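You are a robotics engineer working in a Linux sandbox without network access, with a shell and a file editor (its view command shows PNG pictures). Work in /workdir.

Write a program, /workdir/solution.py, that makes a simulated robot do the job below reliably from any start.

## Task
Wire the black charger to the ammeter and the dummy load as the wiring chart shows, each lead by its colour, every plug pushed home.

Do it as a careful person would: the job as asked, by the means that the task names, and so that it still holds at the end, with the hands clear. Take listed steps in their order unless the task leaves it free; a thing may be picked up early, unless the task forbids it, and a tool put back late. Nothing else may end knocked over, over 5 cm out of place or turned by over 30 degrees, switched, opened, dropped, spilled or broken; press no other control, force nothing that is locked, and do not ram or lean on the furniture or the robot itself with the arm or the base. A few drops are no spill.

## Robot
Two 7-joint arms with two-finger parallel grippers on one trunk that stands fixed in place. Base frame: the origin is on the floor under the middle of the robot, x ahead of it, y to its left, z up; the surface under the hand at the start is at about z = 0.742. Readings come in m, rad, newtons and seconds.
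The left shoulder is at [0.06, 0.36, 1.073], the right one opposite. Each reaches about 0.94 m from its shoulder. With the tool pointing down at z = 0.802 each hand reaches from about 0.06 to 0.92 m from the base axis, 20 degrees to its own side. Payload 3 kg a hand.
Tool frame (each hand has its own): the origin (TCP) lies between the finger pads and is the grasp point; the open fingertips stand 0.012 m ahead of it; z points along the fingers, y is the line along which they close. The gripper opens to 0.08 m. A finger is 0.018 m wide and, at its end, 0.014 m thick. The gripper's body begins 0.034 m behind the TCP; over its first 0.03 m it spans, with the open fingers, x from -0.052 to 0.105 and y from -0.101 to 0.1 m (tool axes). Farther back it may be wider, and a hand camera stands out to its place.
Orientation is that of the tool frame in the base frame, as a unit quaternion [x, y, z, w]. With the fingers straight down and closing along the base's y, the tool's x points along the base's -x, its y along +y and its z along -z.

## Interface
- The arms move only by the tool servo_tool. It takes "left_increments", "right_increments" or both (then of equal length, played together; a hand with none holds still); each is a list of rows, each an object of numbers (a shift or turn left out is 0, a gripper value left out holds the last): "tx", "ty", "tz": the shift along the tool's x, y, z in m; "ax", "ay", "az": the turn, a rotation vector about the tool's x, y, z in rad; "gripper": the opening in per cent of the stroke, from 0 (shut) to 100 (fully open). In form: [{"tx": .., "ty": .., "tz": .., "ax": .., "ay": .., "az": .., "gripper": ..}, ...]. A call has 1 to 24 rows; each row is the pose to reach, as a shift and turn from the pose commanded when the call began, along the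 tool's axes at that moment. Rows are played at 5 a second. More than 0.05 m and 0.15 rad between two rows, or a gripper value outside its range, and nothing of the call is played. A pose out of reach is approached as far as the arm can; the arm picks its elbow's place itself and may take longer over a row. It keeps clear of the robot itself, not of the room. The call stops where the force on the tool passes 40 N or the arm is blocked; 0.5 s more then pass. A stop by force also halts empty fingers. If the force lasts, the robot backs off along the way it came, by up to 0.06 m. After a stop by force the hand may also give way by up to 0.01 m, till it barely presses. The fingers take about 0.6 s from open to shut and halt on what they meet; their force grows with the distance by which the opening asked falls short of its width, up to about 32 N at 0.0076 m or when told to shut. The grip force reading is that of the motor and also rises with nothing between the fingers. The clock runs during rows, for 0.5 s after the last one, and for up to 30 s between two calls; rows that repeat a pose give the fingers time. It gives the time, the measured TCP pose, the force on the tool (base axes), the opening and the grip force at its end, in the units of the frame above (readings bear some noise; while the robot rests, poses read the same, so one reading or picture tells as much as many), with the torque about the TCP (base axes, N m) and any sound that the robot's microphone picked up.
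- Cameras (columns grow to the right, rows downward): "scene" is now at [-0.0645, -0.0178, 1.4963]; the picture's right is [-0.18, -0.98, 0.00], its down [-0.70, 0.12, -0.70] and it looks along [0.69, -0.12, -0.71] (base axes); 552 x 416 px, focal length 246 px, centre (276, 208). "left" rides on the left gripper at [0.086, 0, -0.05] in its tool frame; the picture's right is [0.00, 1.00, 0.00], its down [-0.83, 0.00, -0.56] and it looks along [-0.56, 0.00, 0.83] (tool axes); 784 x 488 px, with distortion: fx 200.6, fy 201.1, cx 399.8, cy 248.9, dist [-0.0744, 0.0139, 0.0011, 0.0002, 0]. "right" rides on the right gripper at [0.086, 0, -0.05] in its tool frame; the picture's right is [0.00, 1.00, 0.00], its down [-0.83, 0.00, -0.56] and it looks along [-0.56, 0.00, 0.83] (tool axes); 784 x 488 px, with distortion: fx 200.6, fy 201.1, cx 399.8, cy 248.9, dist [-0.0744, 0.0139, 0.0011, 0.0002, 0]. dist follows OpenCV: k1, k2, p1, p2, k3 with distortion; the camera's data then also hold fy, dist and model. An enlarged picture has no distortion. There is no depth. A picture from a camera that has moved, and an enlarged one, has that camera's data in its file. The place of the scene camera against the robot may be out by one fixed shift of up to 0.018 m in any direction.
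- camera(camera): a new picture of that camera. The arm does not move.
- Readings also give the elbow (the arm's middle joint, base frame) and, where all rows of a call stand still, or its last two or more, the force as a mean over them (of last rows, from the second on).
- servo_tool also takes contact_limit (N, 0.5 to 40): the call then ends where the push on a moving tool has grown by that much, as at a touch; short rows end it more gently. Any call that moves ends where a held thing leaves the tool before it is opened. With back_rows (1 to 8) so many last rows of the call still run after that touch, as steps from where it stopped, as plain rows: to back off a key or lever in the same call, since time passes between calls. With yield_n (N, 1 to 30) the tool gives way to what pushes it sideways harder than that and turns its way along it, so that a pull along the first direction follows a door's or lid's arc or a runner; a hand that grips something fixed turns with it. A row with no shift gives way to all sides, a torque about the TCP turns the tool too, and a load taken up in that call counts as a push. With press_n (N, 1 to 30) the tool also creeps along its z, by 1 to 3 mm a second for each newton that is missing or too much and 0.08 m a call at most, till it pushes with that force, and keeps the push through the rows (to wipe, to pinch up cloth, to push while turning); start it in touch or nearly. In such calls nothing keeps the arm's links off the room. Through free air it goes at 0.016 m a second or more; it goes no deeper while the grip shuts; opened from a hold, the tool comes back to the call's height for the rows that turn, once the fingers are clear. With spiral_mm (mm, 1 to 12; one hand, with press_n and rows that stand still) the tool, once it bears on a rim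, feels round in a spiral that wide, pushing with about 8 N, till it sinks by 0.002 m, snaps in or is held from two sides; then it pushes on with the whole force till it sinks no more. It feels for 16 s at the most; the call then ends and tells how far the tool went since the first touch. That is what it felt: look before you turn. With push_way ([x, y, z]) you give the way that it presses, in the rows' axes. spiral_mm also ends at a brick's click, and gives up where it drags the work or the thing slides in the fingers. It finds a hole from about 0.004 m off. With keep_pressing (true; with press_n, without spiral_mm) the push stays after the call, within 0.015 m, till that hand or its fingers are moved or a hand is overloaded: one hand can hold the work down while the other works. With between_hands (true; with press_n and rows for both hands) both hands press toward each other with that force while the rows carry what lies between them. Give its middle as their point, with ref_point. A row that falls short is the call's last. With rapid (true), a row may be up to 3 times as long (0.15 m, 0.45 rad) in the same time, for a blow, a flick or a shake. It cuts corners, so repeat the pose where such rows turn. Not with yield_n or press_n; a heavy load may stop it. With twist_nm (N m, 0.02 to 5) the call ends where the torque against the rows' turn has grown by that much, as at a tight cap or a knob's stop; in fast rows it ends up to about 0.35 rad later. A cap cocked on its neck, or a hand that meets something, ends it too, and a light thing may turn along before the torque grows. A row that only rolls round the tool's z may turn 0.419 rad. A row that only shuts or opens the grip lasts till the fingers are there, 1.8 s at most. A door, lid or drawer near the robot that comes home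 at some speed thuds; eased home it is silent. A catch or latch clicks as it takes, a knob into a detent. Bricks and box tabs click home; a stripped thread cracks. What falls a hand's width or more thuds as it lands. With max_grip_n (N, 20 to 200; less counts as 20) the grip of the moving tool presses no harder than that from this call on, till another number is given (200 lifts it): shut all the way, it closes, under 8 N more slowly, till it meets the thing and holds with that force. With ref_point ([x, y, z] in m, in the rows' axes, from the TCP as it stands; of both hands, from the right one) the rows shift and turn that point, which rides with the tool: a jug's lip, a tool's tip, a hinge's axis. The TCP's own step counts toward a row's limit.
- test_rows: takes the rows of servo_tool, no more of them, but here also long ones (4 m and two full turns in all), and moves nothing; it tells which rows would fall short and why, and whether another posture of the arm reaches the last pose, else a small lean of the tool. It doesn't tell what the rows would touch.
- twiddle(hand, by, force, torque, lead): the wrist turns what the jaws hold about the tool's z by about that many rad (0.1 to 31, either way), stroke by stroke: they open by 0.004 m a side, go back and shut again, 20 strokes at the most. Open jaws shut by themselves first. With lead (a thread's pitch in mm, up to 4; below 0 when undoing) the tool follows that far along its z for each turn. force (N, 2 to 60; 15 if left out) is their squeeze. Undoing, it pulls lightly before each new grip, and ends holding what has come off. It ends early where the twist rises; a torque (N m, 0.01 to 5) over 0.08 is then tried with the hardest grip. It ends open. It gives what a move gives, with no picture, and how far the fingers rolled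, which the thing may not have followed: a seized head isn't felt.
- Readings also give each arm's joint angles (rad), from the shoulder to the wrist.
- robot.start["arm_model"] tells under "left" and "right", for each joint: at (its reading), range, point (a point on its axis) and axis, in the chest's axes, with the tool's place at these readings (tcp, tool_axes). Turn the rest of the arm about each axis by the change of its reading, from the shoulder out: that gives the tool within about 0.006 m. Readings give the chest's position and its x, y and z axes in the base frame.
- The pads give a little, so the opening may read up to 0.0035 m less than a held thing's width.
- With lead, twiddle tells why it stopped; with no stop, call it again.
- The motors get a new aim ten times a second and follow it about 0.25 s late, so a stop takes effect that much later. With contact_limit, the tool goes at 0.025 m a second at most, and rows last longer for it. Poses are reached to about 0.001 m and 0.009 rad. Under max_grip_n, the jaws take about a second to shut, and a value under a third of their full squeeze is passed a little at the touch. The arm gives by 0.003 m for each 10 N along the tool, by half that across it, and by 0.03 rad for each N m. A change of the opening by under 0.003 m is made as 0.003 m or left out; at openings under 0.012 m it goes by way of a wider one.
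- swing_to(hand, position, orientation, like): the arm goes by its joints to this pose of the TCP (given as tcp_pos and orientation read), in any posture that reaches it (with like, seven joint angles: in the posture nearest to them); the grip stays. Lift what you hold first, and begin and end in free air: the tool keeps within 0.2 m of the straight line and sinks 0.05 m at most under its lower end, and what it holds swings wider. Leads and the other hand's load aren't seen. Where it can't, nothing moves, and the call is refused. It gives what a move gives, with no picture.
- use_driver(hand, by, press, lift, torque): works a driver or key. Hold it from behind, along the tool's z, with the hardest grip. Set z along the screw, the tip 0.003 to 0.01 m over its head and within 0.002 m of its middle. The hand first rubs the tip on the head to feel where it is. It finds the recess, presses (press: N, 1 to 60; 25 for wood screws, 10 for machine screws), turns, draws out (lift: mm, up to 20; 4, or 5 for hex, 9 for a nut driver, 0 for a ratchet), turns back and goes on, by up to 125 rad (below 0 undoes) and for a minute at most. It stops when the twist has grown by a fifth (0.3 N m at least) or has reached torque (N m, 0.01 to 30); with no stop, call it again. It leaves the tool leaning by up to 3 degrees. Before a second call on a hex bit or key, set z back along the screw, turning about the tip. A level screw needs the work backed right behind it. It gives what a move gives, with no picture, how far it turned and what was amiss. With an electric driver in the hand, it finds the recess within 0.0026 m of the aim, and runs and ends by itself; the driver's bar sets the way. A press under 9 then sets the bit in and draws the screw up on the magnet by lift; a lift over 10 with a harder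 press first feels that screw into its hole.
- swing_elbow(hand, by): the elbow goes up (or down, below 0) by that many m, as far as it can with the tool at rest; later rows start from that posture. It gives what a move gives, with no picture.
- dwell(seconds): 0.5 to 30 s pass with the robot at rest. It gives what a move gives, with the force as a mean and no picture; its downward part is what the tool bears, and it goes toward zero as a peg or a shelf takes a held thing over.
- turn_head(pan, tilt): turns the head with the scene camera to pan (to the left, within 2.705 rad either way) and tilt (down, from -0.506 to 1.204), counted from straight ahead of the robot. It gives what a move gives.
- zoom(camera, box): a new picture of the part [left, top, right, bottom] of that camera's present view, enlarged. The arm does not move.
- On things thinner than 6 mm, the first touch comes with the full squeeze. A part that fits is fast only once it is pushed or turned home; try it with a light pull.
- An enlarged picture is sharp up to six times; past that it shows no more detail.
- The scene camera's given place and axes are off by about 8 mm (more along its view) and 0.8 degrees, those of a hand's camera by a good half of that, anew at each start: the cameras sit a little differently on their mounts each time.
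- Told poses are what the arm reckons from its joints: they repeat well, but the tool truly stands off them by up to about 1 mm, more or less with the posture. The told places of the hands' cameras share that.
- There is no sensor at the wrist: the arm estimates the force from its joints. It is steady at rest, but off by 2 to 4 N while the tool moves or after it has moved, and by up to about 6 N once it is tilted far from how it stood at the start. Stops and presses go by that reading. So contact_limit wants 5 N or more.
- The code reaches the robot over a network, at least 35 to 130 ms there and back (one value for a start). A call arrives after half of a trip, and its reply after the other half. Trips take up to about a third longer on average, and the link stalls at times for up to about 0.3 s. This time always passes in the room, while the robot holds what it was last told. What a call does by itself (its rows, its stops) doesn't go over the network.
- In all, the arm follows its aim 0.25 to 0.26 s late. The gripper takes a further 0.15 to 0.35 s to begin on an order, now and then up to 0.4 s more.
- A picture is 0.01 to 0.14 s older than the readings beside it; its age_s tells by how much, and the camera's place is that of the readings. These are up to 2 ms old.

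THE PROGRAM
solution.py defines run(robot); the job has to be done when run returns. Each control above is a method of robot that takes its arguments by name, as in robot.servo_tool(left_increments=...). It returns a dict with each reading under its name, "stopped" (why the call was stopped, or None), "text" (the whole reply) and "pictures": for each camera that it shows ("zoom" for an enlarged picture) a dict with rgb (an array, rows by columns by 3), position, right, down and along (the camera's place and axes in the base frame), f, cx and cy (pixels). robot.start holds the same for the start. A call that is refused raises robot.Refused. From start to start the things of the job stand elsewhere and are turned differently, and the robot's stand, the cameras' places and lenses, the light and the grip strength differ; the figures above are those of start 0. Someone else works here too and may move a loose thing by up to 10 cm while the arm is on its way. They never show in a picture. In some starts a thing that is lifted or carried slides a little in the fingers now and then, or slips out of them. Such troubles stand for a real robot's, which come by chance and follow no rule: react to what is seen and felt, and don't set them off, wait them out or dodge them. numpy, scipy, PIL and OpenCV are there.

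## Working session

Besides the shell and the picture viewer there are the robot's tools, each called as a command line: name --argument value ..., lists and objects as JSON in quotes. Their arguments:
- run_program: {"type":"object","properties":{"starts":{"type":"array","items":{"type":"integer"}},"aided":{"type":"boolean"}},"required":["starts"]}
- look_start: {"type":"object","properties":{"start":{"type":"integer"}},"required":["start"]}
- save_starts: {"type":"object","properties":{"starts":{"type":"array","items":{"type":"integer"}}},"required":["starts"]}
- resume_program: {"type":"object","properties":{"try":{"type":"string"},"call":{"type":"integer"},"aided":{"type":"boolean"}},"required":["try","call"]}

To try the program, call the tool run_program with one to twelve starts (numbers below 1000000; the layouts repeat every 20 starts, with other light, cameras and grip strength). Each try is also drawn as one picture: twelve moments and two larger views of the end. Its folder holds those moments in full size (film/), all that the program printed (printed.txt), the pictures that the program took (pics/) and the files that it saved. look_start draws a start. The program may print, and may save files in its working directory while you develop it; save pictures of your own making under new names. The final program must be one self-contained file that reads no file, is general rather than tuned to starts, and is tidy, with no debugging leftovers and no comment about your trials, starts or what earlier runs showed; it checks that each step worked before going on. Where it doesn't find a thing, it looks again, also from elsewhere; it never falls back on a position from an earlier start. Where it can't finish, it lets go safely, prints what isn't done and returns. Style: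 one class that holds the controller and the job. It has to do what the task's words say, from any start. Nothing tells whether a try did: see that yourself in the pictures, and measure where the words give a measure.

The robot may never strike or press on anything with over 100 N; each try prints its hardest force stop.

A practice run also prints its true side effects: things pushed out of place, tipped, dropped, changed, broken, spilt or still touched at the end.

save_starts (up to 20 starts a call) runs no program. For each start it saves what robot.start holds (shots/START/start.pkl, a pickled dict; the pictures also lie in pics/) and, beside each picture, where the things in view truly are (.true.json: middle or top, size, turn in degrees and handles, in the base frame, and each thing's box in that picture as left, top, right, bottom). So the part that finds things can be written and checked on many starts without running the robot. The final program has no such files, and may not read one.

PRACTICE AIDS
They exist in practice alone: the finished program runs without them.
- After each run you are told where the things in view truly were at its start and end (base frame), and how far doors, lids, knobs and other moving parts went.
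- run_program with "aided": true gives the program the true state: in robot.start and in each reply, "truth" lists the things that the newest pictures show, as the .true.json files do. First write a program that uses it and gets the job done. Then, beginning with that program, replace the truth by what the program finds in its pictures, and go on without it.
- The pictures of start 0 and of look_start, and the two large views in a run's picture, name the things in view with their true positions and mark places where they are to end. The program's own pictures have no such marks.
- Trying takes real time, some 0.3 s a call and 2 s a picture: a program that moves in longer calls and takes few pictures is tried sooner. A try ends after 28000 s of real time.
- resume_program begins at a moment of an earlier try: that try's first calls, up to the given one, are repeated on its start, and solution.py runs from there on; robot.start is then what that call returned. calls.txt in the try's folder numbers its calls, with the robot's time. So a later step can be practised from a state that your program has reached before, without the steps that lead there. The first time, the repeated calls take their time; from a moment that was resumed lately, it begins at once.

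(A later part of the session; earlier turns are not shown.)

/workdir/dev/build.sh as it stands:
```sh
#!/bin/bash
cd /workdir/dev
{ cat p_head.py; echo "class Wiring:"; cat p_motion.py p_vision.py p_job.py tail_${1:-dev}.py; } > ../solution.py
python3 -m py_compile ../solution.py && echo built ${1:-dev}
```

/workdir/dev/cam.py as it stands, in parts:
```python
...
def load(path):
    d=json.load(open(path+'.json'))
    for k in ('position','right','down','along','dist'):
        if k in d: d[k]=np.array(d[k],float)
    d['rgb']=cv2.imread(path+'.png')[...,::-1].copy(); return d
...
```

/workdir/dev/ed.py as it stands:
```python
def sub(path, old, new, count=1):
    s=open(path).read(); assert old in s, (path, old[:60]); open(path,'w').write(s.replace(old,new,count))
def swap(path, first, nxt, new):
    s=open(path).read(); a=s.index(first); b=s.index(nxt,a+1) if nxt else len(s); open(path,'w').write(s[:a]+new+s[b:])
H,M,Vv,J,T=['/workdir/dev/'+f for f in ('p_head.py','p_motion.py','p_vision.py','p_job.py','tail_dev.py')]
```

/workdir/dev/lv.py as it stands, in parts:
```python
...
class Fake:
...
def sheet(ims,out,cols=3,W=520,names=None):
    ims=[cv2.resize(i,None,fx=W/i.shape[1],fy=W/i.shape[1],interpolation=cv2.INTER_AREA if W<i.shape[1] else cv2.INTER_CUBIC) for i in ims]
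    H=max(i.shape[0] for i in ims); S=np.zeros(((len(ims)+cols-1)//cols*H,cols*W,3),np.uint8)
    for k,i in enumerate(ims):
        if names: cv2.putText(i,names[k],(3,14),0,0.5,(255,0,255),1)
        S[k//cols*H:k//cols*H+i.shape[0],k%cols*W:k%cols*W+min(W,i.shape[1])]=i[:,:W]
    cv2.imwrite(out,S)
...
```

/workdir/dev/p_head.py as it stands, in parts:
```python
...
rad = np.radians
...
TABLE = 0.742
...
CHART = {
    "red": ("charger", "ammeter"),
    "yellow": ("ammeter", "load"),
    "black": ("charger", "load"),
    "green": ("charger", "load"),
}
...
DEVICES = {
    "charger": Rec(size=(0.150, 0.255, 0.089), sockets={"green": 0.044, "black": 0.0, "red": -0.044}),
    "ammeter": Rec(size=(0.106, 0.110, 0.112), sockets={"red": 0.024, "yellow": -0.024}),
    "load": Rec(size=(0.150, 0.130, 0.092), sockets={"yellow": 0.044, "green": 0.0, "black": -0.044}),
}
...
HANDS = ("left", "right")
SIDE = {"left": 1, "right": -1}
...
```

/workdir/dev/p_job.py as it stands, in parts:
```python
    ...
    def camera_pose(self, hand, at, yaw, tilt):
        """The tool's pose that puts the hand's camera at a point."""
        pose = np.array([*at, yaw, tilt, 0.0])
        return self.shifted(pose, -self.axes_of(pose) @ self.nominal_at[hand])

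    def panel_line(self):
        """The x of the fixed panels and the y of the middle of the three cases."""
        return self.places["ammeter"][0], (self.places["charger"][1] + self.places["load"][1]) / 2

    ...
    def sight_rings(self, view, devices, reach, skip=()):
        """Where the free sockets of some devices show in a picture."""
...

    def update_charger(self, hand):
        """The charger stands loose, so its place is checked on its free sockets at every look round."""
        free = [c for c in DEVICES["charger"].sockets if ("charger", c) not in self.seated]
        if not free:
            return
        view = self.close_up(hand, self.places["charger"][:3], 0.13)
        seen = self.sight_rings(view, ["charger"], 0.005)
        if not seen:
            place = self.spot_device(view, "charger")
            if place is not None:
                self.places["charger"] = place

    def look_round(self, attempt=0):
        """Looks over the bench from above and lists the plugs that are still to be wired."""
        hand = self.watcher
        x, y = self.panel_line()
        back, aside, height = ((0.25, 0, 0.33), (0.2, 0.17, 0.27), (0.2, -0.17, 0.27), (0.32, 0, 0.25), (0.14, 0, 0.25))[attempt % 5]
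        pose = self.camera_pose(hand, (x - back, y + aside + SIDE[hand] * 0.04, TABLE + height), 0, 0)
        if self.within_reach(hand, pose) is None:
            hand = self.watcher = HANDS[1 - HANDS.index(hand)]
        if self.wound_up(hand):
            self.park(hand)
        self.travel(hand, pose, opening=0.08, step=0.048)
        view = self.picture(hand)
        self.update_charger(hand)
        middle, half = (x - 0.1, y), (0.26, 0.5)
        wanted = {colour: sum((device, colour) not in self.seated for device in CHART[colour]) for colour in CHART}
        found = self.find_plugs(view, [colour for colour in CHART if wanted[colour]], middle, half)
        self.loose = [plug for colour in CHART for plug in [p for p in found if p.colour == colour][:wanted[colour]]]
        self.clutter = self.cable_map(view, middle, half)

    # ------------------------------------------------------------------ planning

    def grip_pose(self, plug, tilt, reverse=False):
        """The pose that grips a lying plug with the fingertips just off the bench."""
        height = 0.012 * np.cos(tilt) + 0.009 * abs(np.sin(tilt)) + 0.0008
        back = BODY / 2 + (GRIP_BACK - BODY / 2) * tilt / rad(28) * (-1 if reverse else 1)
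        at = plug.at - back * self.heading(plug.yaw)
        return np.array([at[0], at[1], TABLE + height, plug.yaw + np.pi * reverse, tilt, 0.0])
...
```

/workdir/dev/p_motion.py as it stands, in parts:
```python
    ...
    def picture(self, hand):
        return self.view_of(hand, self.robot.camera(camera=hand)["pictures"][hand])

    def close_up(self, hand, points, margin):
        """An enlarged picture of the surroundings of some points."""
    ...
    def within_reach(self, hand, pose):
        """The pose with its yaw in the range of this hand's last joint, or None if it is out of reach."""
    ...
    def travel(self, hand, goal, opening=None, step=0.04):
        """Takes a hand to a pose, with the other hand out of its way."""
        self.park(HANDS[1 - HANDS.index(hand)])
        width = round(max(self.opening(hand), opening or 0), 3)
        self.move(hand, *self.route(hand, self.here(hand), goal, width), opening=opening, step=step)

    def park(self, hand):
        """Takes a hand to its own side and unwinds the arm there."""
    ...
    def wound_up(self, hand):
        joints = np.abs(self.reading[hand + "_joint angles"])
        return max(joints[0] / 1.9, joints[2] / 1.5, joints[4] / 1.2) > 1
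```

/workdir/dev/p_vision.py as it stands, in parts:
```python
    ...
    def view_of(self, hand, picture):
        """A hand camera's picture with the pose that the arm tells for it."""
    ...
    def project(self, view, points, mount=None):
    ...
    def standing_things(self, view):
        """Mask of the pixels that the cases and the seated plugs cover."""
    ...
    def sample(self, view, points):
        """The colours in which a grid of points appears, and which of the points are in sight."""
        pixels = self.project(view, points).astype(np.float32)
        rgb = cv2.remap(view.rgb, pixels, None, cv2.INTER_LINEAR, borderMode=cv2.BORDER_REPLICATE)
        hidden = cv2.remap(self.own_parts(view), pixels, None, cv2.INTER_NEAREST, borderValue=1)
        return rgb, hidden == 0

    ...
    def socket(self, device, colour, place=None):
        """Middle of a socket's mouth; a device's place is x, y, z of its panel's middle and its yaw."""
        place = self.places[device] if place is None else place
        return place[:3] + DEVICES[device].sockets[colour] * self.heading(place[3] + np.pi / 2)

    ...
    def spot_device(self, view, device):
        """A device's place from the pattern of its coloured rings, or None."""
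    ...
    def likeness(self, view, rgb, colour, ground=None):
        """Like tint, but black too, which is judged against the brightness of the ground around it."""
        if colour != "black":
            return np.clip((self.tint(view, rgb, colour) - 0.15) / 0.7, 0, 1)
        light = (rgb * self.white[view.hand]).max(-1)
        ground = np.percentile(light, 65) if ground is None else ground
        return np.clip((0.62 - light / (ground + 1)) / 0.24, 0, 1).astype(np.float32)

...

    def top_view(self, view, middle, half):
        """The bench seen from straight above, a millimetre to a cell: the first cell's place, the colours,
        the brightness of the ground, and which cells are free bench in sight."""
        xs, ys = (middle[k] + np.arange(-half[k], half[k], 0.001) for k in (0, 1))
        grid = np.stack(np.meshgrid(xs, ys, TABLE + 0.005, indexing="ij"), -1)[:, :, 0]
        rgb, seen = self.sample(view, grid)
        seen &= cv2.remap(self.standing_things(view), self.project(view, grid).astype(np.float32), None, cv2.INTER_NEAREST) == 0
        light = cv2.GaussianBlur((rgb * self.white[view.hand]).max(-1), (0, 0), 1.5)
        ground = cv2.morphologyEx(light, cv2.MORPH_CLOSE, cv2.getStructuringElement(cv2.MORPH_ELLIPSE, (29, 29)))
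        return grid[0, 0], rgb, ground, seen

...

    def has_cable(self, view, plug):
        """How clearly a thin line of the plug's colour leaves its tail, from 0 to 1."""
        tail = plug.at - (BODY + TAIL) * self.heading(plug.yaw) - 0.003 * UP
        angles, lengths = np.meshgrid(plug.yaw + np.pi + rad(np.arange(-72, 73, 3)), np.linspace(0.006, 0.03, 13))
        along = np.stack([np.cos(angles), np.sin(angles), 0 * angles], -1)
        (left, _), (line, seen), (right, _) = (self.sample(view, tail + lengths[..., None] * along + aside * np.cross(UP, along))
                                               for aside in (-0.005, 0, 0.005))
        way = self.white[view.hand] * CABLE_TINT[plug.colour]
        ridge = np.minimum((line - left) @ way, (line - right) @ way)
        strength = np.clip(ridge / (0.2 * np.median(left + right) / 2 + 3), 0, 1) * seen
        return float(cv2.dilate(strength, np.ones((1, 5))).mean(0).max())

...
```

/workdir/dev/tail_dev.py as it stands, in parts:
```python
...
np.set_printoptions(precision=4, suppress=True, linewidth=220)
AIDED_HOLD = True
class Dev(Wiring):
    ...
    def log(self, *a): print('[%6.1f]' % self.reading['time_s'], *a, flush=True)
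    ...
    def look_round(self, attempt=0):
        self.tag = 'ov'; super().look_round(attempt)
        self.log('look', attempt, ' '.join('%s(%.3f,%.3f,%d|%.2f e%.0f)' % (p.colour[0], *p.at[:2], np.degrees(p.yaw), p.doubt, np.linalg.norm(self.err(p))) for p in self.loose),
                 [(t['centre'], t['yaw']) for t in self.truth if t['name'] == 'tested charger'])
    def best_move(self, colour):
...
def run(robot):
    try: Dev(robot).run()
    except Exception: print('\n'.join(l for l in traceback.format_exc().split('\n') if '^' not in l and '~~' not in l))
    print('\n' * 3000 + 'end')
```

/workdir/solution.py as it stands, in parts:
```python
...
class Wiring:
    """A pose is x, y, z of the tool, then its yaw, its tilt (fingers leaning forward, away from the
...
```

```bash
cd /workdir/dev; cat > lay.py <<'E'
from lv import *
import json
def truth(n):
    T={}
    for c in ('scene','left','right'):
        for t in (lambda d:d if isinstance(d,list) else d.get('things',d))(json.load(open(f'/workdir/shots/{n}/pics/000_{c}.true.json'))):
            T[(t['name'],tuple(np.round(t.get('centre',t.get('top',[0])),3)))]=t
    return list(T.values())
def top(n):
    j=Wiring(Fake(n)); T=truth(n); a=[t for t in T if 'ammeter' in t['name']][0]; x,y=a['centre'][0]-0.055,a['centre'][1]
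    xs=np.arange(x+0.10,x-0.33,-0.001); ys=np.arange(y+0.45,y-0.45,-0.001)
    g=np.stack(np.meshgrid(xs,ys,TABLE+0.005,indexing='ij'),-1)[:,:,0]
    v=j.view_of('right',j.robot.start['pictures']['scene']); out=cv2.remap(v.rgb,j.project(v,g).astype(np.float32),None,cv2.INTER_CUBIC); best=np.full(g.shape[:2],0.6)
    for h in HANDS:
        v=j.view_of(h,j.robot.start['pictures'][h]); rgb,seen=j.sample(v,g); d=np.linalg.norm(g-v.told_at,axis=-1); m=seen&(d<best); out[m]=rgb[m]; best[m]=d[m]
    return np.clip(out[...,::-1]*1.2,0,255).astype(np.uint8).copy()
if __name__=='__main__':
    ns=[int(a) for a in sys.argv[3:]]
    sheet([top(n) for n in ns],'/workdir/pics/s.png',int(sys.argv[1]),int(sys.argv[2]),[str(n) for n in ns])
E
python3 lay.py 4 500 $(seq 0 19); python3 -c "
from lay import *
for t in truth(8): print(t)" | cut -c1-220
```

```text
{'name': 'red test lead', 'centre': [0.405, -0.127, 0.744], 'corners': [[0.38, -0.229, 0.743], [0.416, -0.232, 0.743], [0.436, -0.006, 0.748], [0.39, -0.003, 0.748]], 'top_z': 0.748, 'box': [408, 51, 555, 106]}
{'name': 'red banana plug', 'centre': [0.392, 0.023, 0.748], 'size': [0.013, 0.013, 0.056], 'yaw': -93.0, 'tilt': 90, 'foot_top_z': [0.742, 0.755], 'box': [550, 65, 584, 80]}
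{'name': 'red banana plug', 'centre': [0.438, 0.02, 0.748], 'size': [0.013, 0.013, 0.056], 'yaw': -95.0, 'tilt': 90, 'foot_top_z': [0.742, 0.755], 'box': [539, 100, 571, 112]}
{'name': 'black test lead', 'centre': [0.59, -0.233, 0.744], 'corners': [[0.519, -0.13, 0.748], [0.616, -0.335, 0.742], [0.648, -0.321, 0.742], [0.562, -0.112, 0.748]], 'top_z': 0.748, 'box': [361, 152, 470, 216]}
{'name': 'black banana plug', 'centre': [0.509, -0.106, 0.748], 'size': [0.013, 0.013, 0.056], 'yaw': -72.0, 'tilt': 90, 'foot_top_z': [0.742, 0.755], 'box': [463, 140, 494, 155]}
{'name': 'black banana plug', 'centre': [0.551, -0.088, 0.748], 'size': [0.013, 0.013, 0.056], 'yaw': -74.0, 'tilt': 90, 'foot_top_z': [0.742, 0.755], 'box': [469, 163, 497, 178]}
{'name': 'yellow test lead', 'centre': [0.62, 0.238, 0.744], 'corners': [[0.525, 0.158, 0.748], [0.56, 0.129, 0.748], [0.7, 0.308, 0.743], [0.673, 0.33, 0.743]], 'top_z': 0.748, 'box': [582, 161, 625, 198]}
{'name': 'yellow banana plug', 'centre': [0.508, 0.138, 0.748], 'size': [0.013, 0.013, 0.056], 'yaw': -129.0, 'tilt': 90, 'foot_top_z': [0.742, 0.755], 'box': [592, 140, 608, 163]}
{'name': 'yellow banana plug', 'centre': [0.544, 0.109, 0.748], 'size': [0.013, 0.013, 0.056], 'yaw': -130.0, 'tilt': 90, 'foot_top_z': [0.742, 0.755], 'box': [571, 159, 586, 180]}
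{'name': 'green test lead', 'centre': [0.497, 0.397, 0.744], 'corners': [[0.461, 0.497, 0.743], [0.494, 0.273, 0.748], [0.54, 0.28, 0.748], [0.496, 0.502, 0.743]], 'top_z': 0.748, 'box': [657, 112, 803, 170]}
{'name': 'green banana plug', 'centre': [0.498, 0.247, 0.748], 'size': [0.013, 0.013, 0.056], 'yaw': -88.0, 'tilt': 90, 'foot_top_z': [0.742, 0.755], 'box': [638, 142, 672, 153]}
{'name': 'green banana plug', 'centre': [0.544, 0.254, 0.748], 'size': [0.013, 0.013, 0.056], 'yaw': -84.0, 'tilt': 90, 'foot_top_z': [0.742, 0.755], 'box': [628, 166, 658, 177]}
{'name': 'tested charger', 'centre': [0.725, 0.246, 0.786], 'size': [0.15, 0.255, 0.089], 'yaw': -86.0, 'tilt': 0, 'foot_top_z': [0.742, 0.831], 'box': [555, 191, 698, 305]}
{'name': 'nut spinner', 'centre': [0.556, 0.452, 0.758], 'size': [0.229, 0.034, 0.03], 'yaw': 1.0, 'tilt': 21, 'foot_top_z': [0.736, 0.779], 'handles': [[0.488, 0.451, 0.758]], 'box': [684, 85, 897, 228]}
{'name': 'brown return box left side', 'centre': [0.526, -0.349, 0.741], 'moves': 'turns', 'axis': [1.0, 0.0, 0.0], 'pivot': [0.526, -0.369, 0.741], 'now': 0.0, 'shut_open': [90.0, 0.0], 'box': [336, 129, 363, 180]}
{'name': 'brown return box left back ear', 'centre': [0.593, -0.35, 0.741], 'handles': [[0.609, -0.358, 0.741]], 'moves': 'turns', 'axis': [0.0, -1.0, 0.0], 'pivot': [0.572, -0.349, 0.741], 'now': 0.0, 'shut_open': [90.0Traceback (most recent call last):
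  File "/workdir/dev/lay.py", line 19, in <module>
    sheet([top(n) for n in ns],'/workdir/pics/s.png',int(sys.argv[1]),int(sys.argv[2]),[str(n) for n in ns])
           ~~~^^^
  File "/workdir/dev/lay.py", line 10, in top
    j=Wiring(Fake(n)); T=truth(n); a=[t for t in T if 'ammeter' in t['name']][0]; x,y=a['centre'][0]-0.055,a['centre'][1]
                                     ~~~~~~~~~~~~~~~~~~~~~~~~~~~~~~~~~~~~~~~~^^^
IndexError: list index out of range
```

View /workdir/pics/s.png

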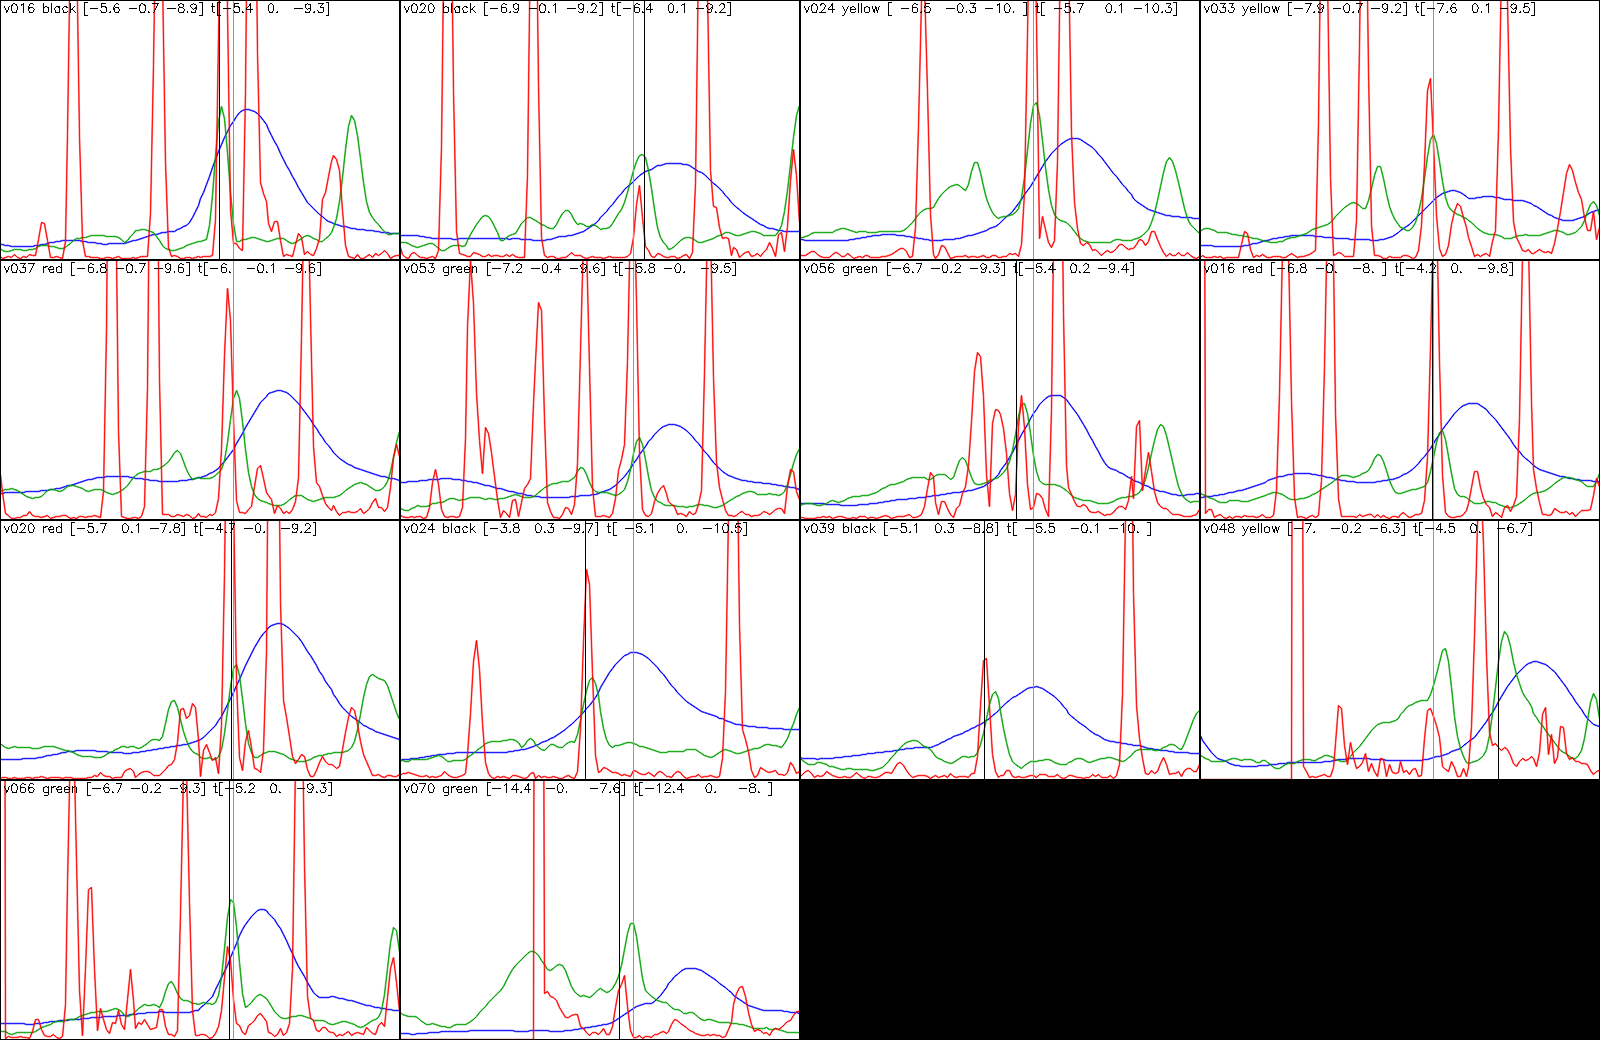

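```bash
cd /workdir/dev; python3 - <<'E'
from ed import *
swap(J,'    def update_charger','    # ------------------------------------------------------------------ planning','''    def update_charger(self, hand):
        """The charger stands loose, so its place is taken anew from its free sockets at every look round."""
        if all(("charger", colour) in self.seated for colour in DEVICES["charger"].sockets):
            return
        view = self.close_up(hand, self.places["charger"][:3], 0.13)
        seen = self.sight_rings(view, ["charger"], 0.012)
        if not seen:
            place = self.spot_device(view, "charger")
            if place is None:
                return
            self.places["charger"][[0, 1, 3]] = place[[0, 1, 3]]
            seen = self.sight_rings(view, ["charger"], 0.012)
        before = self.places["charger"]
        spread = np.array([0.02, 0.02, 0, 0.03])

        def residual(z):
            misses = [(self.project(view, self.socket("charger", s.colour, before + z * spread)) - s.pixel) * s.metres / 0.0005 for s in seen]
            return np.concatenate([*misses, z])

        self.places["charger"] = before + least_squares(residual, np.zeros(4), loss="soft_l1").x * spread

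    def look_round(self, attempt=0):
        """Looks over the bench from above and lists the plugs that are still to be wired."""
        hand = self.watcher
        x, y = self.panel_line()
        back, aside, height = ((0.24, 0, 0.33), (0.2, 0.17, 0.29), (0.2, -0.17, 0.29), (0.3, 0, 0.29), (0.16, 0, 0.27))[attempt % 5]
        pose = self.camera_pose(hand, (x - back, y + aside + SIDE[hand] * 0.03, TABLE + height), 0, rad(-5))
        if self.within_reach(hand, pose) is None:
            hand = self.watcher = HANDS[1 - HANDS.index(hand)]
        if self.wound_up(hand):
            self.park(hand)
        self.travel(hand, pose, opening=0.08, step=0.048)
        self.update_charger(hand)
        halves = [self.close_up(hand, [(x + dx, y + side * dy, TABLE) for dx, dy in ((-0.31, -0.03), (-0.31, 0.34), (0.07, 0.4))], 0.005)
                  for side in (-1, 1)]
        self.bench = self.top_view([self.picture(hand), *halves], (x - 0.1, y), (0.26, 0.5))

''')
swap(Vv,'    def top_view','    def has_cable','''    def top_view(self, views, middle, half):
        """The bench seen from straight above, a millimetre to a cell; later views take the place of earlier ones.
        For each cell: the view it stems from, whether it is free bench in sight, and its likeness to each colour."""
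        xs, ys = (middle[k] + np.arange(-half[k], half[k], 0.001) for k in (0, 1))
        grid = np.stack(np.meshgrid(xs, ys, TABLE + 0.005, indexing="ij"), -1)[:, :, 0]
        rgb, seen = self.sample(views[0], grid)
        source = np.zeros(seen.shape, int)
        for k, view in enumerate(views[1:], 1):
            sharper, within = self.sample(view, grid)
            rgb[within], source[within] = sharper[within], k
        seen &= cv2.remap(self.standing_things(views[0]), self.project(views[0], grid).astype(np.float32), None, cv2.INTER_NEAREST) == 0
        light = cv2.GaussianBlur((rgb * self.white[views[0].hand]).max(-1), (0, 0), 1.5)
        ground = cv2.morphologyEx(light, cv2.MORPH_CLOSE, cv2.getStructuringElement(cv2.MORPH_ELLIPSE, (29, 29)))
        shown = {colour: self.likeness(views[0], rgb, colour, ground) * seen for colour in CHART}
        bare = seen & (ground > 0.35 * np.median(ground[seen]))
        clutter = np.where(bare, np.minimum(2 * np.max(list(shown.values()), 0), 1), 0.5)
        return Rec(views=views, corner=grid[0, 0], rgb=rgb, source=source, seen=seen, shown=shown, clutter=clutter)

    def on_map(self, layer, points):
        """What a layer of the top view holds at some points of the bench."""
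        cells = np.clip(np.round((points - self.bench.corner)[..., :2] * 1000).astype(int), 0, np.array(layer.shape) - 1)
        return layer[cells[..., 0], cells[..., 1]]

''')
s=open(T).read()
s=s.replace("""        self.tag = 'ov'; super().look_round(attempt)
""","""        self.tag = 'ov'; super().look_round(attempt)
        if SURVEY: self.log('charger', self.places['charger']); raise KeyboardInterrupt
""").replace("AIDED_HOLD = True","SURVEY = True").replace("    except Exception: print","    except KeyboardInterrupt: pass\n    except Exception: print")
open(T,'w').write(s)
E
./build.sh
```

```text
built dev
```

run_program --starts '[0,2,3,4,5,6,7,9,10,11]' --aided true

```text
start 0: the program ran to its end; ended at 47 s after 30 calls; force stops 0; side effects: none; picture: runs/011_start0/film.png
truly, at the start (base frame, m): red test lead middle [0.657, -0.365, 0.745]; red banana plug middle [0.647, -0.215, 0.748], turned 99.0 degrees; red banana plug middle [0.691, -0.219, 0.748], turned 86.0 degrees; black test lead middle [0.654, -0.269, 0.745]; black banana plug middle [0.597, -0.131, 0.748], turned -112.0 degrees; black banana plug middle [0.641, -0.119, 0.748], turned -72.0 degrees; yellow test lead middle [0.583, 0.113, 0.744]; yellow banana plug middle [0.624, -0.029, 0.748], turned -90.0 degrees; yellow banana plug middle [0.667, -0.013, 0.748], turned -65.0 degrees; green test lead middle [0.523, 0.155, 0.745]; green banana plug middle [0.5, 0.0, 0.748], turned -74.0 degrees; green banana plug middle [0.541, 0.012, 0.748], turned 53.0 degrees; brown return box left front ear middle [0.557, -0.499, 0.741], turned to -0.0 degrees (shut 90.0, open 0.0); brown return box left side middle [0.626, -0.499, 0.741], turned to 0.0 degrees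 (shut 90.0, open 0.0); brown return box left back ear middle [0.693, -0.499, 0.741], turned to 0.0 degrees (shut 90.0, open 0.0); brown return box front wall middle [0.558, -0.6, 0.741], turned to -0.0 degrees (shut 90.0, open 0.0)
truly, at the end (base frame, m): red test lead middle [0.657, -0.365, 0.745]; red banana plug middle [0.647, -0.215, 0.748], turned 99.0 degrees; red banana plug middle [0.691, -0.219, 0.748], turned 86.0 degrees; black test lead middle [0.654, -0.269, 0.745]; black banana plug middle [0.597, -0.131, 0.748], turned -112.0 degrees; black banana plug middle [0.641, -0.119, 0.748], turned -72.0 degrees; yellow test lead middle [0.583, 0.113, 0.744]; yellow banana plug middle [0.624, -0.029, 0.748], turned -90.0 degrees; yellow banana plug middle [0.667, -0.013, 0.748], turned -65.0 degrees; green test lead middle [0.523, 0.155, 0.745]; green banana plug middle [0.5, 0.0, 0.748], turned -74.0 degrees; green banana plug middle [0.541, 0.012, 0.748], turned 53.0 degrees; brown return box inner wall middle [0.513, -0.6, 0.741], turned to 0.0 degrees (shut 90.0, open 0.0); brown return box wall top middle [0.535, -0.6, 0.741], turned to -0.0 degrees (shut 90.0, open 0.0); brown return box left front ear middle [0.557, -0.499, 0.741], turned to -0.0 degrees (shut 90.0, open 0.0); brown return box front wall middle [0.558, -0.6, 0.741], turned to -0.0 degrees (shut 90.0, open 0.0)
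truly, parts that move: brown return box left front ear turns from 90 (shut) to 0 (open) degrees: -0 at the start, -0 to -0 on the way, -0 at the end; brown return box left side turns from 90 (shut) to 0 (open) degrees: 0 at the start, 0 to 0 on the way, 0 at the end; brown return box left back ear turns from 90 (shut) to 0 (open) degrees: 0 at the start, 0 to 0 on the way, 0 at the end; brown return box front wall turns from 90 (shut) to 0 (open) degrees: -0 at the start, -0 to -0 on the way, -0 at the end; brown return box left lid wing turns from 90 (shut) to 0 (open) degrees: 0 at the start, 0 to 0 on the way, 0 at the end; brown return box inner wall turns from 90 (shut) to 0 (open) degrees: 0 at the start, 0 to 0 on the way, 0 at the end; brown return box wall top turns from 90 (shut) to 0 (open) degrees: -0 at the start, -0 to -0 on the way, -0 at the end





















































































































































































































































































































































































































































































































































































































































































































































































































































































































































































































































































































































































































































































































































































































































































































































































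










































































































































































































































































































































































































































































































































































































































































































































































































































































































































































































end

start 2: the program ran to its end; ended at 44 s after 30 calls; force stops 0; side effects: none; picture: runs/011_start2/film.png
truly, at the start (base frame, m): red test lead middle [0.483, -0.193, 0.744]; red banana plug middle [0.413, -0.06, 0.748], turned -73.0 degrees; red banana plug middle [0.456, -0.045, 0.748], turned -58.0 degrees; black test lead middle [0.545, -0.161, 0.744]; black banana plug middle [0.51, -0.014, 0.748], turned -81.0 degrees; black banana plug middle [0.556, -0.011, 0.748], turned -83.0 degrees; yellow test lead middle [0.581, 0.26, 0.744]; yellow banana plug middle [0.563, 0.111, 0.748], turned -88.0 degrees; yellow banana plug middle [0.608, 0.112, 0.748], turned -89.0 degrees; green test lead middle [0.444, 0.327, 0.744]; green banana plug middle [0.451, 0.177, 0.748],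 turned -79.0 degrees; green banana plug middle [0.496, 0.187, 0.748], turned -77.0 degrees; brown return box left back ear middle [0.593, -0.399, 0.741], turned to 0.0 degrees (shut 90.0, open 0.0); brown return box left side middle [0.526, -0.399, 0.741], turned to 0.0 degrees (shut 90.0, open 0.0); brown return box left lid wing middle [0.659, -0.41, 0.741], turned to 0.0 degrees (shut 90.0, open 0.0); brown return box left front ear middle [0.457, -0.399, 0.741], turned to -0.0 degrees (shut 90.0, open 0.0)
truly, at the end (base frame, m): red test lead middle [0.483, -0.193, 0.744]; red banana plug middle [0.413, -0.06, 0.748], turned -73.0 degrees; red banana plug middle [0.456, -0.045, 0.748], turned -58.0 degrees; black test lead middle [0.545, -0.161, 0.744]; black banana plug middle [0.51, -0.014, 0.748], turned -81.0 degrees; black banana plug middle [0.556, -0.011, 0.748], turned -83.0 degrees; yellow test lead middle [0.581, 0.26, 0.744]; yellow banana plug middle [0.563, 0.111, 0.748], turned -88.0 degrees; yellow banana plug middle [0.608, 0.112, 0.748], turned -89.0 degrees; green test lead middle [0.444, 0.327, 0.744]; green banana plug middle [0.451, 0.177, 0.748], turned -79.0 degrees; green banana plug middle [0.496, 0.187, 0.748], turned -77.0 degrees; brown return box inner wall middle [0.413, -0.5, 0.741], turned to 0.0 degrees (shut 90.0, open 0.0); brown return box wall top middle [0.435, -0.5, 0.741], turned to -0.0 degrees (shut 90.0, open 0.0); brown return box front wall middle [0.458, -0.5, 0.741], turned to -0.0 degrees (shut 90.0, open 0.0); brown return box right front ear middle [0.457, -0.6, 0.741], turned to -0.0 degrees (shut 90.0, open 0.0)
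truly, parts that move: brown return box left back ear turns from 90 (shut) to 0 (open) degrees: 0 at the start, 0 to 0 on the way, 0 at the end; brown return box left side turns from 90 (shut) to 0 (open) degrees: 0 at the start, 0 to 0 on the way, 0 at the end; brown return box left lid wing turns from 90 (shut) to 0 (open) degrees: 0 at the start, 0 to 0 on the way, 0 at the end; brown return box left front ear turns from 90 (shut) to 0 (open) degrees: -0 at the start, -0 to -0 on the way, -0 at the end; brown return box inner wall turns from 90 (shut) to 0 (open) degrees: 0 at the start, 0 to 0 on the way, 0 at the end; brown return box wall top turns from 90 (shut) to 0 (open) degrees: -0 at the start, -0 to -0 on the way, -0 at the end; brown return box front wall turns from 90 (shut) to 0 (open) degrees: -0 at the start, -0 to -0 on the way, -0 at the end; brown return box right front ear turns from 90 (shut) to 0 (open) degrees: -0 at the start, -0 to -0 on the way, -0 at the end





















































































































































































































































































































































































































































































































































































































































































































































































































































































































































































































































































































































































































































































































































































































































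










































































































































































































































































































































































































































































































































































































































































































































































































































































































































































































































































































































end

start 3: the program ran to its end; ended at 45 s after 30 calls; force stops 0; side effects: none; picture: runs/011_start3/film.png
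truly, at the start (base frame, m): red test lead middle [0.429, -0.234, 0.743]; red banana plug middle [0.453, -0.086, 0.748], turned -179.0 degrees; red banana plug middle [0.497, -0.1, 0.748], turned -163.0 degrees; black test lead middle [0.601, -0.204, 0.744]; black banana plug middle [0.624, -0.055, 0.748], turned -107.0 degrees; black banana plug middle [0.668, -0.069, 0.748], turned -109.0 degrees; yellow test lead middle [0.542, 0.191, 0.745]; yellow banana plug middle [0.559, 0.041, 0.748], turned -84.0 degrees; yellow banana plug middle [0.603, 0.054, 0.748], turned -71.0 degrees; green test lead middle [0.485, 0.162, 0.745]; green banana plug middle [0.435, 0.017, 0.748], turned -122.0 degrees; green banana plug middle [0.482, 0.015, 0.748], turned -138.0 degrees; tested charger middle [0.795, 0.158, 0.786], turned -80.0 degrees; brown return box left front ear middle [0.507, -0.449, 0.741], turned to -0.0 degrees (shut 90.0, open 0.0); brown return box left side middle [0.576, -0.449, 0.741], turned to 0.0 degrees (shut 90.0, open 0.0); nut spinner middle [0.599, 0.362, 0.757], turned 0.0 degrees
truly, at the end (base frame, m): red test lead middle [0.429, -0.234, 0.743]; red banana plug middle [0.453, -0.086, 0.748], turned -179.0 degrees; red banana plug middle [0.497, -0.1, 0.748], turned -163.0 degrees; black test lead middle [0.601, -0.204, 0.744]; black banana plug middle [0.624, -0.055, 0.748], turned -107.0 degrees; black banana plug middle [0.668, -0.069, 0.748], turned -109.0 degrees; yellow test lead middle [0.542, 0.191, 0.745]; yellow banana plug middle [0.559, 0.041, 0.748], turned -84.0 degrees; yellow banana plug middle [0.603, 0.054, 0.748], turned -71.0 degrees; green test lead middle [0.485, 0.162, 0.745]; green banana plug middle [0.435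, 0.017, 0.748], turned -122.0 degrees; green banana plug middle [0.482, 0.015, 0.748], turned -138.0 degrees; brown return box inner wall middle [0.463, -0.55, 0.741], turned to 0.0 degrees (shut 90.0, open 0.0); brown return box wall top middle [0.485, -0.55, 0.741], turned to -0.0 degrees (shut 90.0, open 0.0); brown return box front wall middle [0.508, -0.55, 0.741], turned to -0.0 degrees (shut 90.0, open 0.0); brown return box left front ear middle [0.507, -0.449, 0.741], turned to -0.0 degrees (shut 90.0, open 0.0)
truly, parts that move: brown return box left front ear turns from 90 (shut) to 0 (open) degrees: -0 at the start, -0 to -0 on the way, -0 at the end; brown return box left side turns from 90 (shut) to 0 (open) degrees: 0 at the start, 0 to 0 on the way, 0 at the end; brown return box left back ear turns from 90 (shut) to 0 (open) degrees: 0 at the start, 0 to 0 on the way, 0 at the end; brown return box inner wall turns from 90 (shut) to 0 (open) degrees: 0 at the start, 0 to 0 on the way, 0 at the end; brown return box wall top turns from 90 (shut) to 0 (open) degrees: -0 at the start, -0 to -0 on the way, -0 at the end; brown return box front wall turns from 90 (shut) to 0 (open) degrees: -0 at the start, -0 to -0 on the way, -0 at the end































































































































































































































































































































































































































































































































































































































































































































































































































































































































































































































































































































































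
































































































































































































































































































































































































































































































































































































































































































































































































































































































































































































































































































































































































































































































































































































































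end

start 4: the program ran to its end; ended at 45 s after 30 calls; force stops 0; side effects: none; picture: runs/011_start4/film.png
truly, at the start (base frame, m): red test lead middle [0.323, -0.371, 0.744]; red banana plug middle [0.332, -0.221, 0.748], turned -94.0 degrees; red banana plug middle [0.377, -0.231, 0.748], turned -101.0 degrees; black test lead middle [0.471, -0.331, 0.744]; black banana plug middle [0.462, -0.209, 0.748], turned -55.0 degrees; black banana plug middle [0.502, -0.186, 0.748], turned -68.0 degrees; yellow test lead middle [0.399, 0.136, 0.744]; yellow banana plug middle [0.426, -0.012, 0.748], turned -72.0 degrees; yellow banana plug middle [0.47, 0.003, 0.748], turned -70.0 degrees; green test lead middle [0.449, 0.045, 0.745]; green banana plug middle [0.413, -0.098, 0.748], turned -88.0 degrees; green banana plug middle [0.458, -0.102, 0.748], turned -95.0 degrees; tested charger middle [0.696, 0.108, 0.786], turned -76.0 degrees; brown return box left back ear middle [0.493, -0.5, 0.741], turned to 0.0 degrees (shut 90.0, open 0.0); brown return box left lid wing middle [0.559, -0.51, 0.741], turned to 0.0 degrees (shut 90.0, open 0.0); brown return box left side middle [0.426, -0.499, 0.741], turned to 0.0 degrees (shut 90.0, open 0.0)
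truly, at the end (base frame, m): red test lead middle [0.323, -0.371, 0.744]; red banana plug middle [0.332, -0.221, 0.748], turned -94.0 degrees; red banana plug middle [0.377, -0.231, 0.748], turned -101.0 degrees; black test lead middle [0.471, -0.331, 0.744]; black banana plug middle [0.462, -0.209, 0.748], turned -55.0 degrees; black banana plug middle [0.502, -0.186, 0.748], turned -68.0 degrees; yellow test lead middle [0.399, 0.136, 0.744]; yellow banana plug middle [0.426, -0.012, 0.748], turned -72.0 degrees; yellow banana plug middle [0.47, 0.003, 0.748], turned -70.0 degrees; green test lead middle [0.449, 0.045, 0.745]; green banana plug middle [0.413, -0.098, 0.748], turned -88.0 degrees; green banana plug middle [0.458, -0.102, 0.748], turned -95.0 degrees; brown return box left front ear middle [0.357, -0.5, 0.741], turned to -0.0 degrees (shut 90.0, open 0.0); brown return box left side middle [0.426, -0.499, 0.741], turned to 0.0 degrees (shut 90.0, open 0.0); brown return box front wall middle [0.358, -0.6, 0.741], turned to -0.0 degrees (shut 90.0, open 0.0); brown return box wall top middle [0.335, -0.6, 0.741], turned to -0.0 degrees (shut 90.0, open 0.0)
truly, parts that move: brown return box left back ear turns from 90 (shut) to 0 (open) degrees: 0 at the start, 0 to 0 on the way, 0 at the end; brown return box left lid wing turns from 90 (shut) to 0 (open) degrees: 0 at the start, 0 to 0 on the way, 0 at the end; brown return box left side turns from 90 (shut) to 0 (open) degrees: 0 at the start, 0 to 0 on the way, 0 at the end; brown return box left front ear turns from 90 (shut) to 0 (open) degrees: -0 at the start, -0 to -0 on the way, -0 at the end; brown return box front wall turns from 90 (shut) to 0 (open) degrees: -0 at the start, -0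 to -0 on the way, -0 at the end; brown return box wall top turns from 90 (shut) to 0 (open) degrees: -0 at the start, -0 to -0 on the way, -0 at the end






































































































































































































































































































































































































































































































































































































































































































































































































































































































































































































































































































































































































































































































































































































































































































































































































































































































































































































































































































































































































































































































































































































































































































































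

























































































































































































































































end

start 5: the program ran to its end; ended at 47 s after 30 calls; force stops 0; side effects: none; picture: runs/011_start5/film.png
truly, at the start (base frame, m): red test lead middle [0.398, -0.316, 0.744]; red banana plug middle [0.353, -0.173, 0.748], turned -81.0 degrees; red banana plug middle [0.398, -0.166, 0.748], turned -90.0 degrees; black test lead middle [0.578, -0.333, 0.744]; black banana plug middle [0.52, -0.195, 0.748], turned -84.0 degrees; black banana plug middle [0.564, -0.184, 0.748], turned -74.0 degrees; yellow test lead middle [0.533, 0.195, 0.744]; yellow banana plug middle [0.482, 0.053, 0.748], turned -101.0 degrees; yellow banana plug middle [0.527, 0.044, 0.748], turned -101.0 degrees; green test lead middle [0.401, 0.116, 0.744]; green banana plug middle [0.379, -0.032, 0.748], turned -89.0 degrees; green banana plug middle [0.425, -0.032, 0.748], turned -90.0 degrees; brown return box left back ear middle [0.544, -0.45, 0.741], turned to 0.0 degrees (shut 90.0, open 0.0); brown return box left lid wing middle [0.61, -0.46, 0.741], turned to -0.0 degrees (shut 90.0, open 0.0); brown return box left side middle [0.476, -0.449, 0.741], turned to 0.0 degrees (shut 90.0, open 0.0); tested charger middle [0.744, 0.149, 0.786], turned -88.0 degrees
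truly, at the end (base frame, m): red test lead middle [0.398, -0.316, 0.744]; red banana plug middle [0.353, -0.173, 0.748], turned -81.0 degrees; red banana plug middle [0.398, -0.166, 0.748], turned -90.0 degrees; black test lead middle [0.578, -0.333, 0.744]; black banana plug middle [0.52, -0.195, 0.748], turned -84.0 degrees; black banana plug middle [0.564, -0.184, 0.748], turned -74.0 degrees; yellow test lead middle [0.533, 0.195, 0.744]; yellow banana plug middle [0.482, 0.053, 0.748], turned -101.0 degrees; yellow banana plug middle [0.527, 0.044, 0.748], turned -101.0 degrees; green test lead middle [0.401, 0.116, 0.744]; green banana plug middle [0.379, -0.032, 0.748], turned -89.0 degrees; green banana plug middle [0.425, -0.032, 0.748], turned -90.0 degrees; brown return box inner wall middle [0.363, -0.55, 0.741], turned to 0.0 degrees (shut 90.0, open 0.0); brown return box wall top middle [0.385, -0.55, 0.741], turned to -0.0 degrees (shut 90.0, open 0.0); brown return box front wall middle [0.408, -0.55, 0.741], turned to -0.0 degrees (shut 90.0, open 0.0); brown return box left front ear middle [0.407, -0.449, 0.741], turned to 0.0 degrees (shut 90.0, open 0.0)
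truly, parts that move: brown return box left back ear turns from 90 (shut) to 0 (open) degrees: 0 at the start, 0 to 0 on the way, 0 at the end; brown return box left lid wing turns from 90 (shut) to 0 (open) degrees: -0 at the start, -0 to -0 on the way, -0 at the end; brown return box left side turns from 90 (shut) to 0 (open) degrees: 0 at the start, 0 to 0 on the way, 0 at the end; brown return box inner wall turns from 90 (shut) to 0 (open) degrees: 0 at the start, 0 to 0 on the way, 0 at the end; brown return box wall top turns from 90 (shut) to 0 (open) degrees: -0 at the start, -0 to -0 on the way, -0 at the end; brown return box front wall turns from 90 (shut) to 0 (open) degrees: -0 at the start, -0 to -0 on the way, -0 at the end; brown return box left front ear turns from 90 (shut) to 0 (open) degrees: 0 at the start, 0 to 0 on the way, 0 at the end





















































































































































































































































































































































































































































































































































































































































































































































































































































































































































































































































































































































































































































































































































































































































































































































































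










































































































































































































































































































































































































































































































































































































































































































































































































































































































































































































end

start 6: the program ran to its end; ended at 45 s after 30 calls; force stops 0; side effects: none; picture: runs/011_start6/film.png
truly, at the start (base frame, m): red test lead middle [0.435, -0.104, 0.744]; red banana plug middle [0.368, 0.031, 0.748], turned -72.0 degrees; red banana plug middle [0.412, 0.044, 0.748], turned -74.0 degrees; black test lead middle [0.565, -0.218, 0.744]; black banana plug middle [0.525, -0.074, 0.748], turned -82.0 degrees; black banana plug middle [0.571, -0.068, 0.748], turned -90.0 degrees; yellow test lead middle [0.511, 0.23, 0.744]; yellow banana plug middle [0.482, 0.083, 0.748], turned -92.0 degrees; yellow banana plug middle [0.528, 0.081, 0.748], turned -93.0 degrees; green test lead middle [0.363, 0.358, 0.744]; green banana plug middle [0.376, 0.208, 0.748],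 turned -76.0 degrees; green banana plug middle [0.42, 0.219, 0.748], turned -77.0 degrees; tested charger middle [0.705, 0.24, 0.786], turned -90.0 degrees; nut spinner middle [0.5, 0.462, 0.757], turned 0.0 degrees; brown return box left lid wing middle [0.609, -0.36, 0.741], turned to 0.0 degrees (shut 90.0, open 0.0); brown return box left back ear middle [0.543, -0.35, 0.741], turned to 0.0 degrees (shut 90.0, open 0.0)
truly, at the end (base frame, m): red test lead middle [0.435, -0.104, 0.744]; red banana plug middle [0.368, 0.031, 0.748], turned -72.0 degrees; red banana plug middle [0.412, 0.044, 0.748], turned -74.0 degrees; black test lead middle [0.565, -0.218, 0.744]; black banana plug middle [0.525, -0.074, 0.748], turned -82.0 degrees; black banana plug middle [0.571, -0.068, 0.748], turned -90.0 degrees; yellow test lead middle [0.511, 0.23, 0.744]; yellow banana plug middle [0.482, 0.083, 0.748], turned -92.0 degrees; yellow banana plug middle [0.528, 0.081, 0.748], turned -93.0 degrees; green test lead middle [0.363, 0.358, 0.744]; green banana plug middle [0.376, 0.208, 0.748], turned -76.0 degrees; green banana plug middle [0.42, 0.219, 0.748], turned -77.0 degrees; brown return box right front ear middle [0.407, -0.55, 0.741], turned to -0.0 degrees (shut 90.0, open 0.0); brown return box inner wall middle [0.363, -0.45, 0.741], turned to 0.0 degrees (shut 90.0, open 0.0); brown return box wall top middle [0.385, -0.45, 0.741], turned to -0.0 degrees (shut 90.0, open 0.0); brown return box front wall middle [0.408, -0.45, 0.741], turned to -0.0 degrees (shut 90.0, open 0.0)
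truly, parts that move: brown return box left lid wing turns from 90 (shut) to 0 (open) degrees: 0 at the start, 0 to 0 on the way, 0 at the end; brown return box left back ear turns from 90 (shut) to 0 (open) degrees: 0 at the start, 0 to 0 on the way, 0 at the end; brown return box right front ear turns from 90 (shut) to 0 (open) degrees: -0 at the start, -0 to -0 on the way, -0 at the end; brown return box inner wall turns from 90 (shut) to 0 (open) degrees: 0 at the start, 0 to 0 on the way, 0 at the end; brown return box wall top turns from 90 (shut) to 0 (open) degrees: -0 at the start, -0 to -0 on the way, -0 at the end; brown return box front wall turns from 90 (shut) to 0 (open) degrees: -0 at the start, -0 to -0 on the way, -0 at the end










































































































































































































































































































































































































































































































































































































































































































































































































































































































































































































































































































































































































































































































































































































































































































































































































































































































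





















































































































































































































































































































































































































































































































































































































































































































































































































































































end

start 7: the program ran to its end; ended at 46 s after 30 calls; force stops 0; side effects: none; picture: runs/011_start7/film.png
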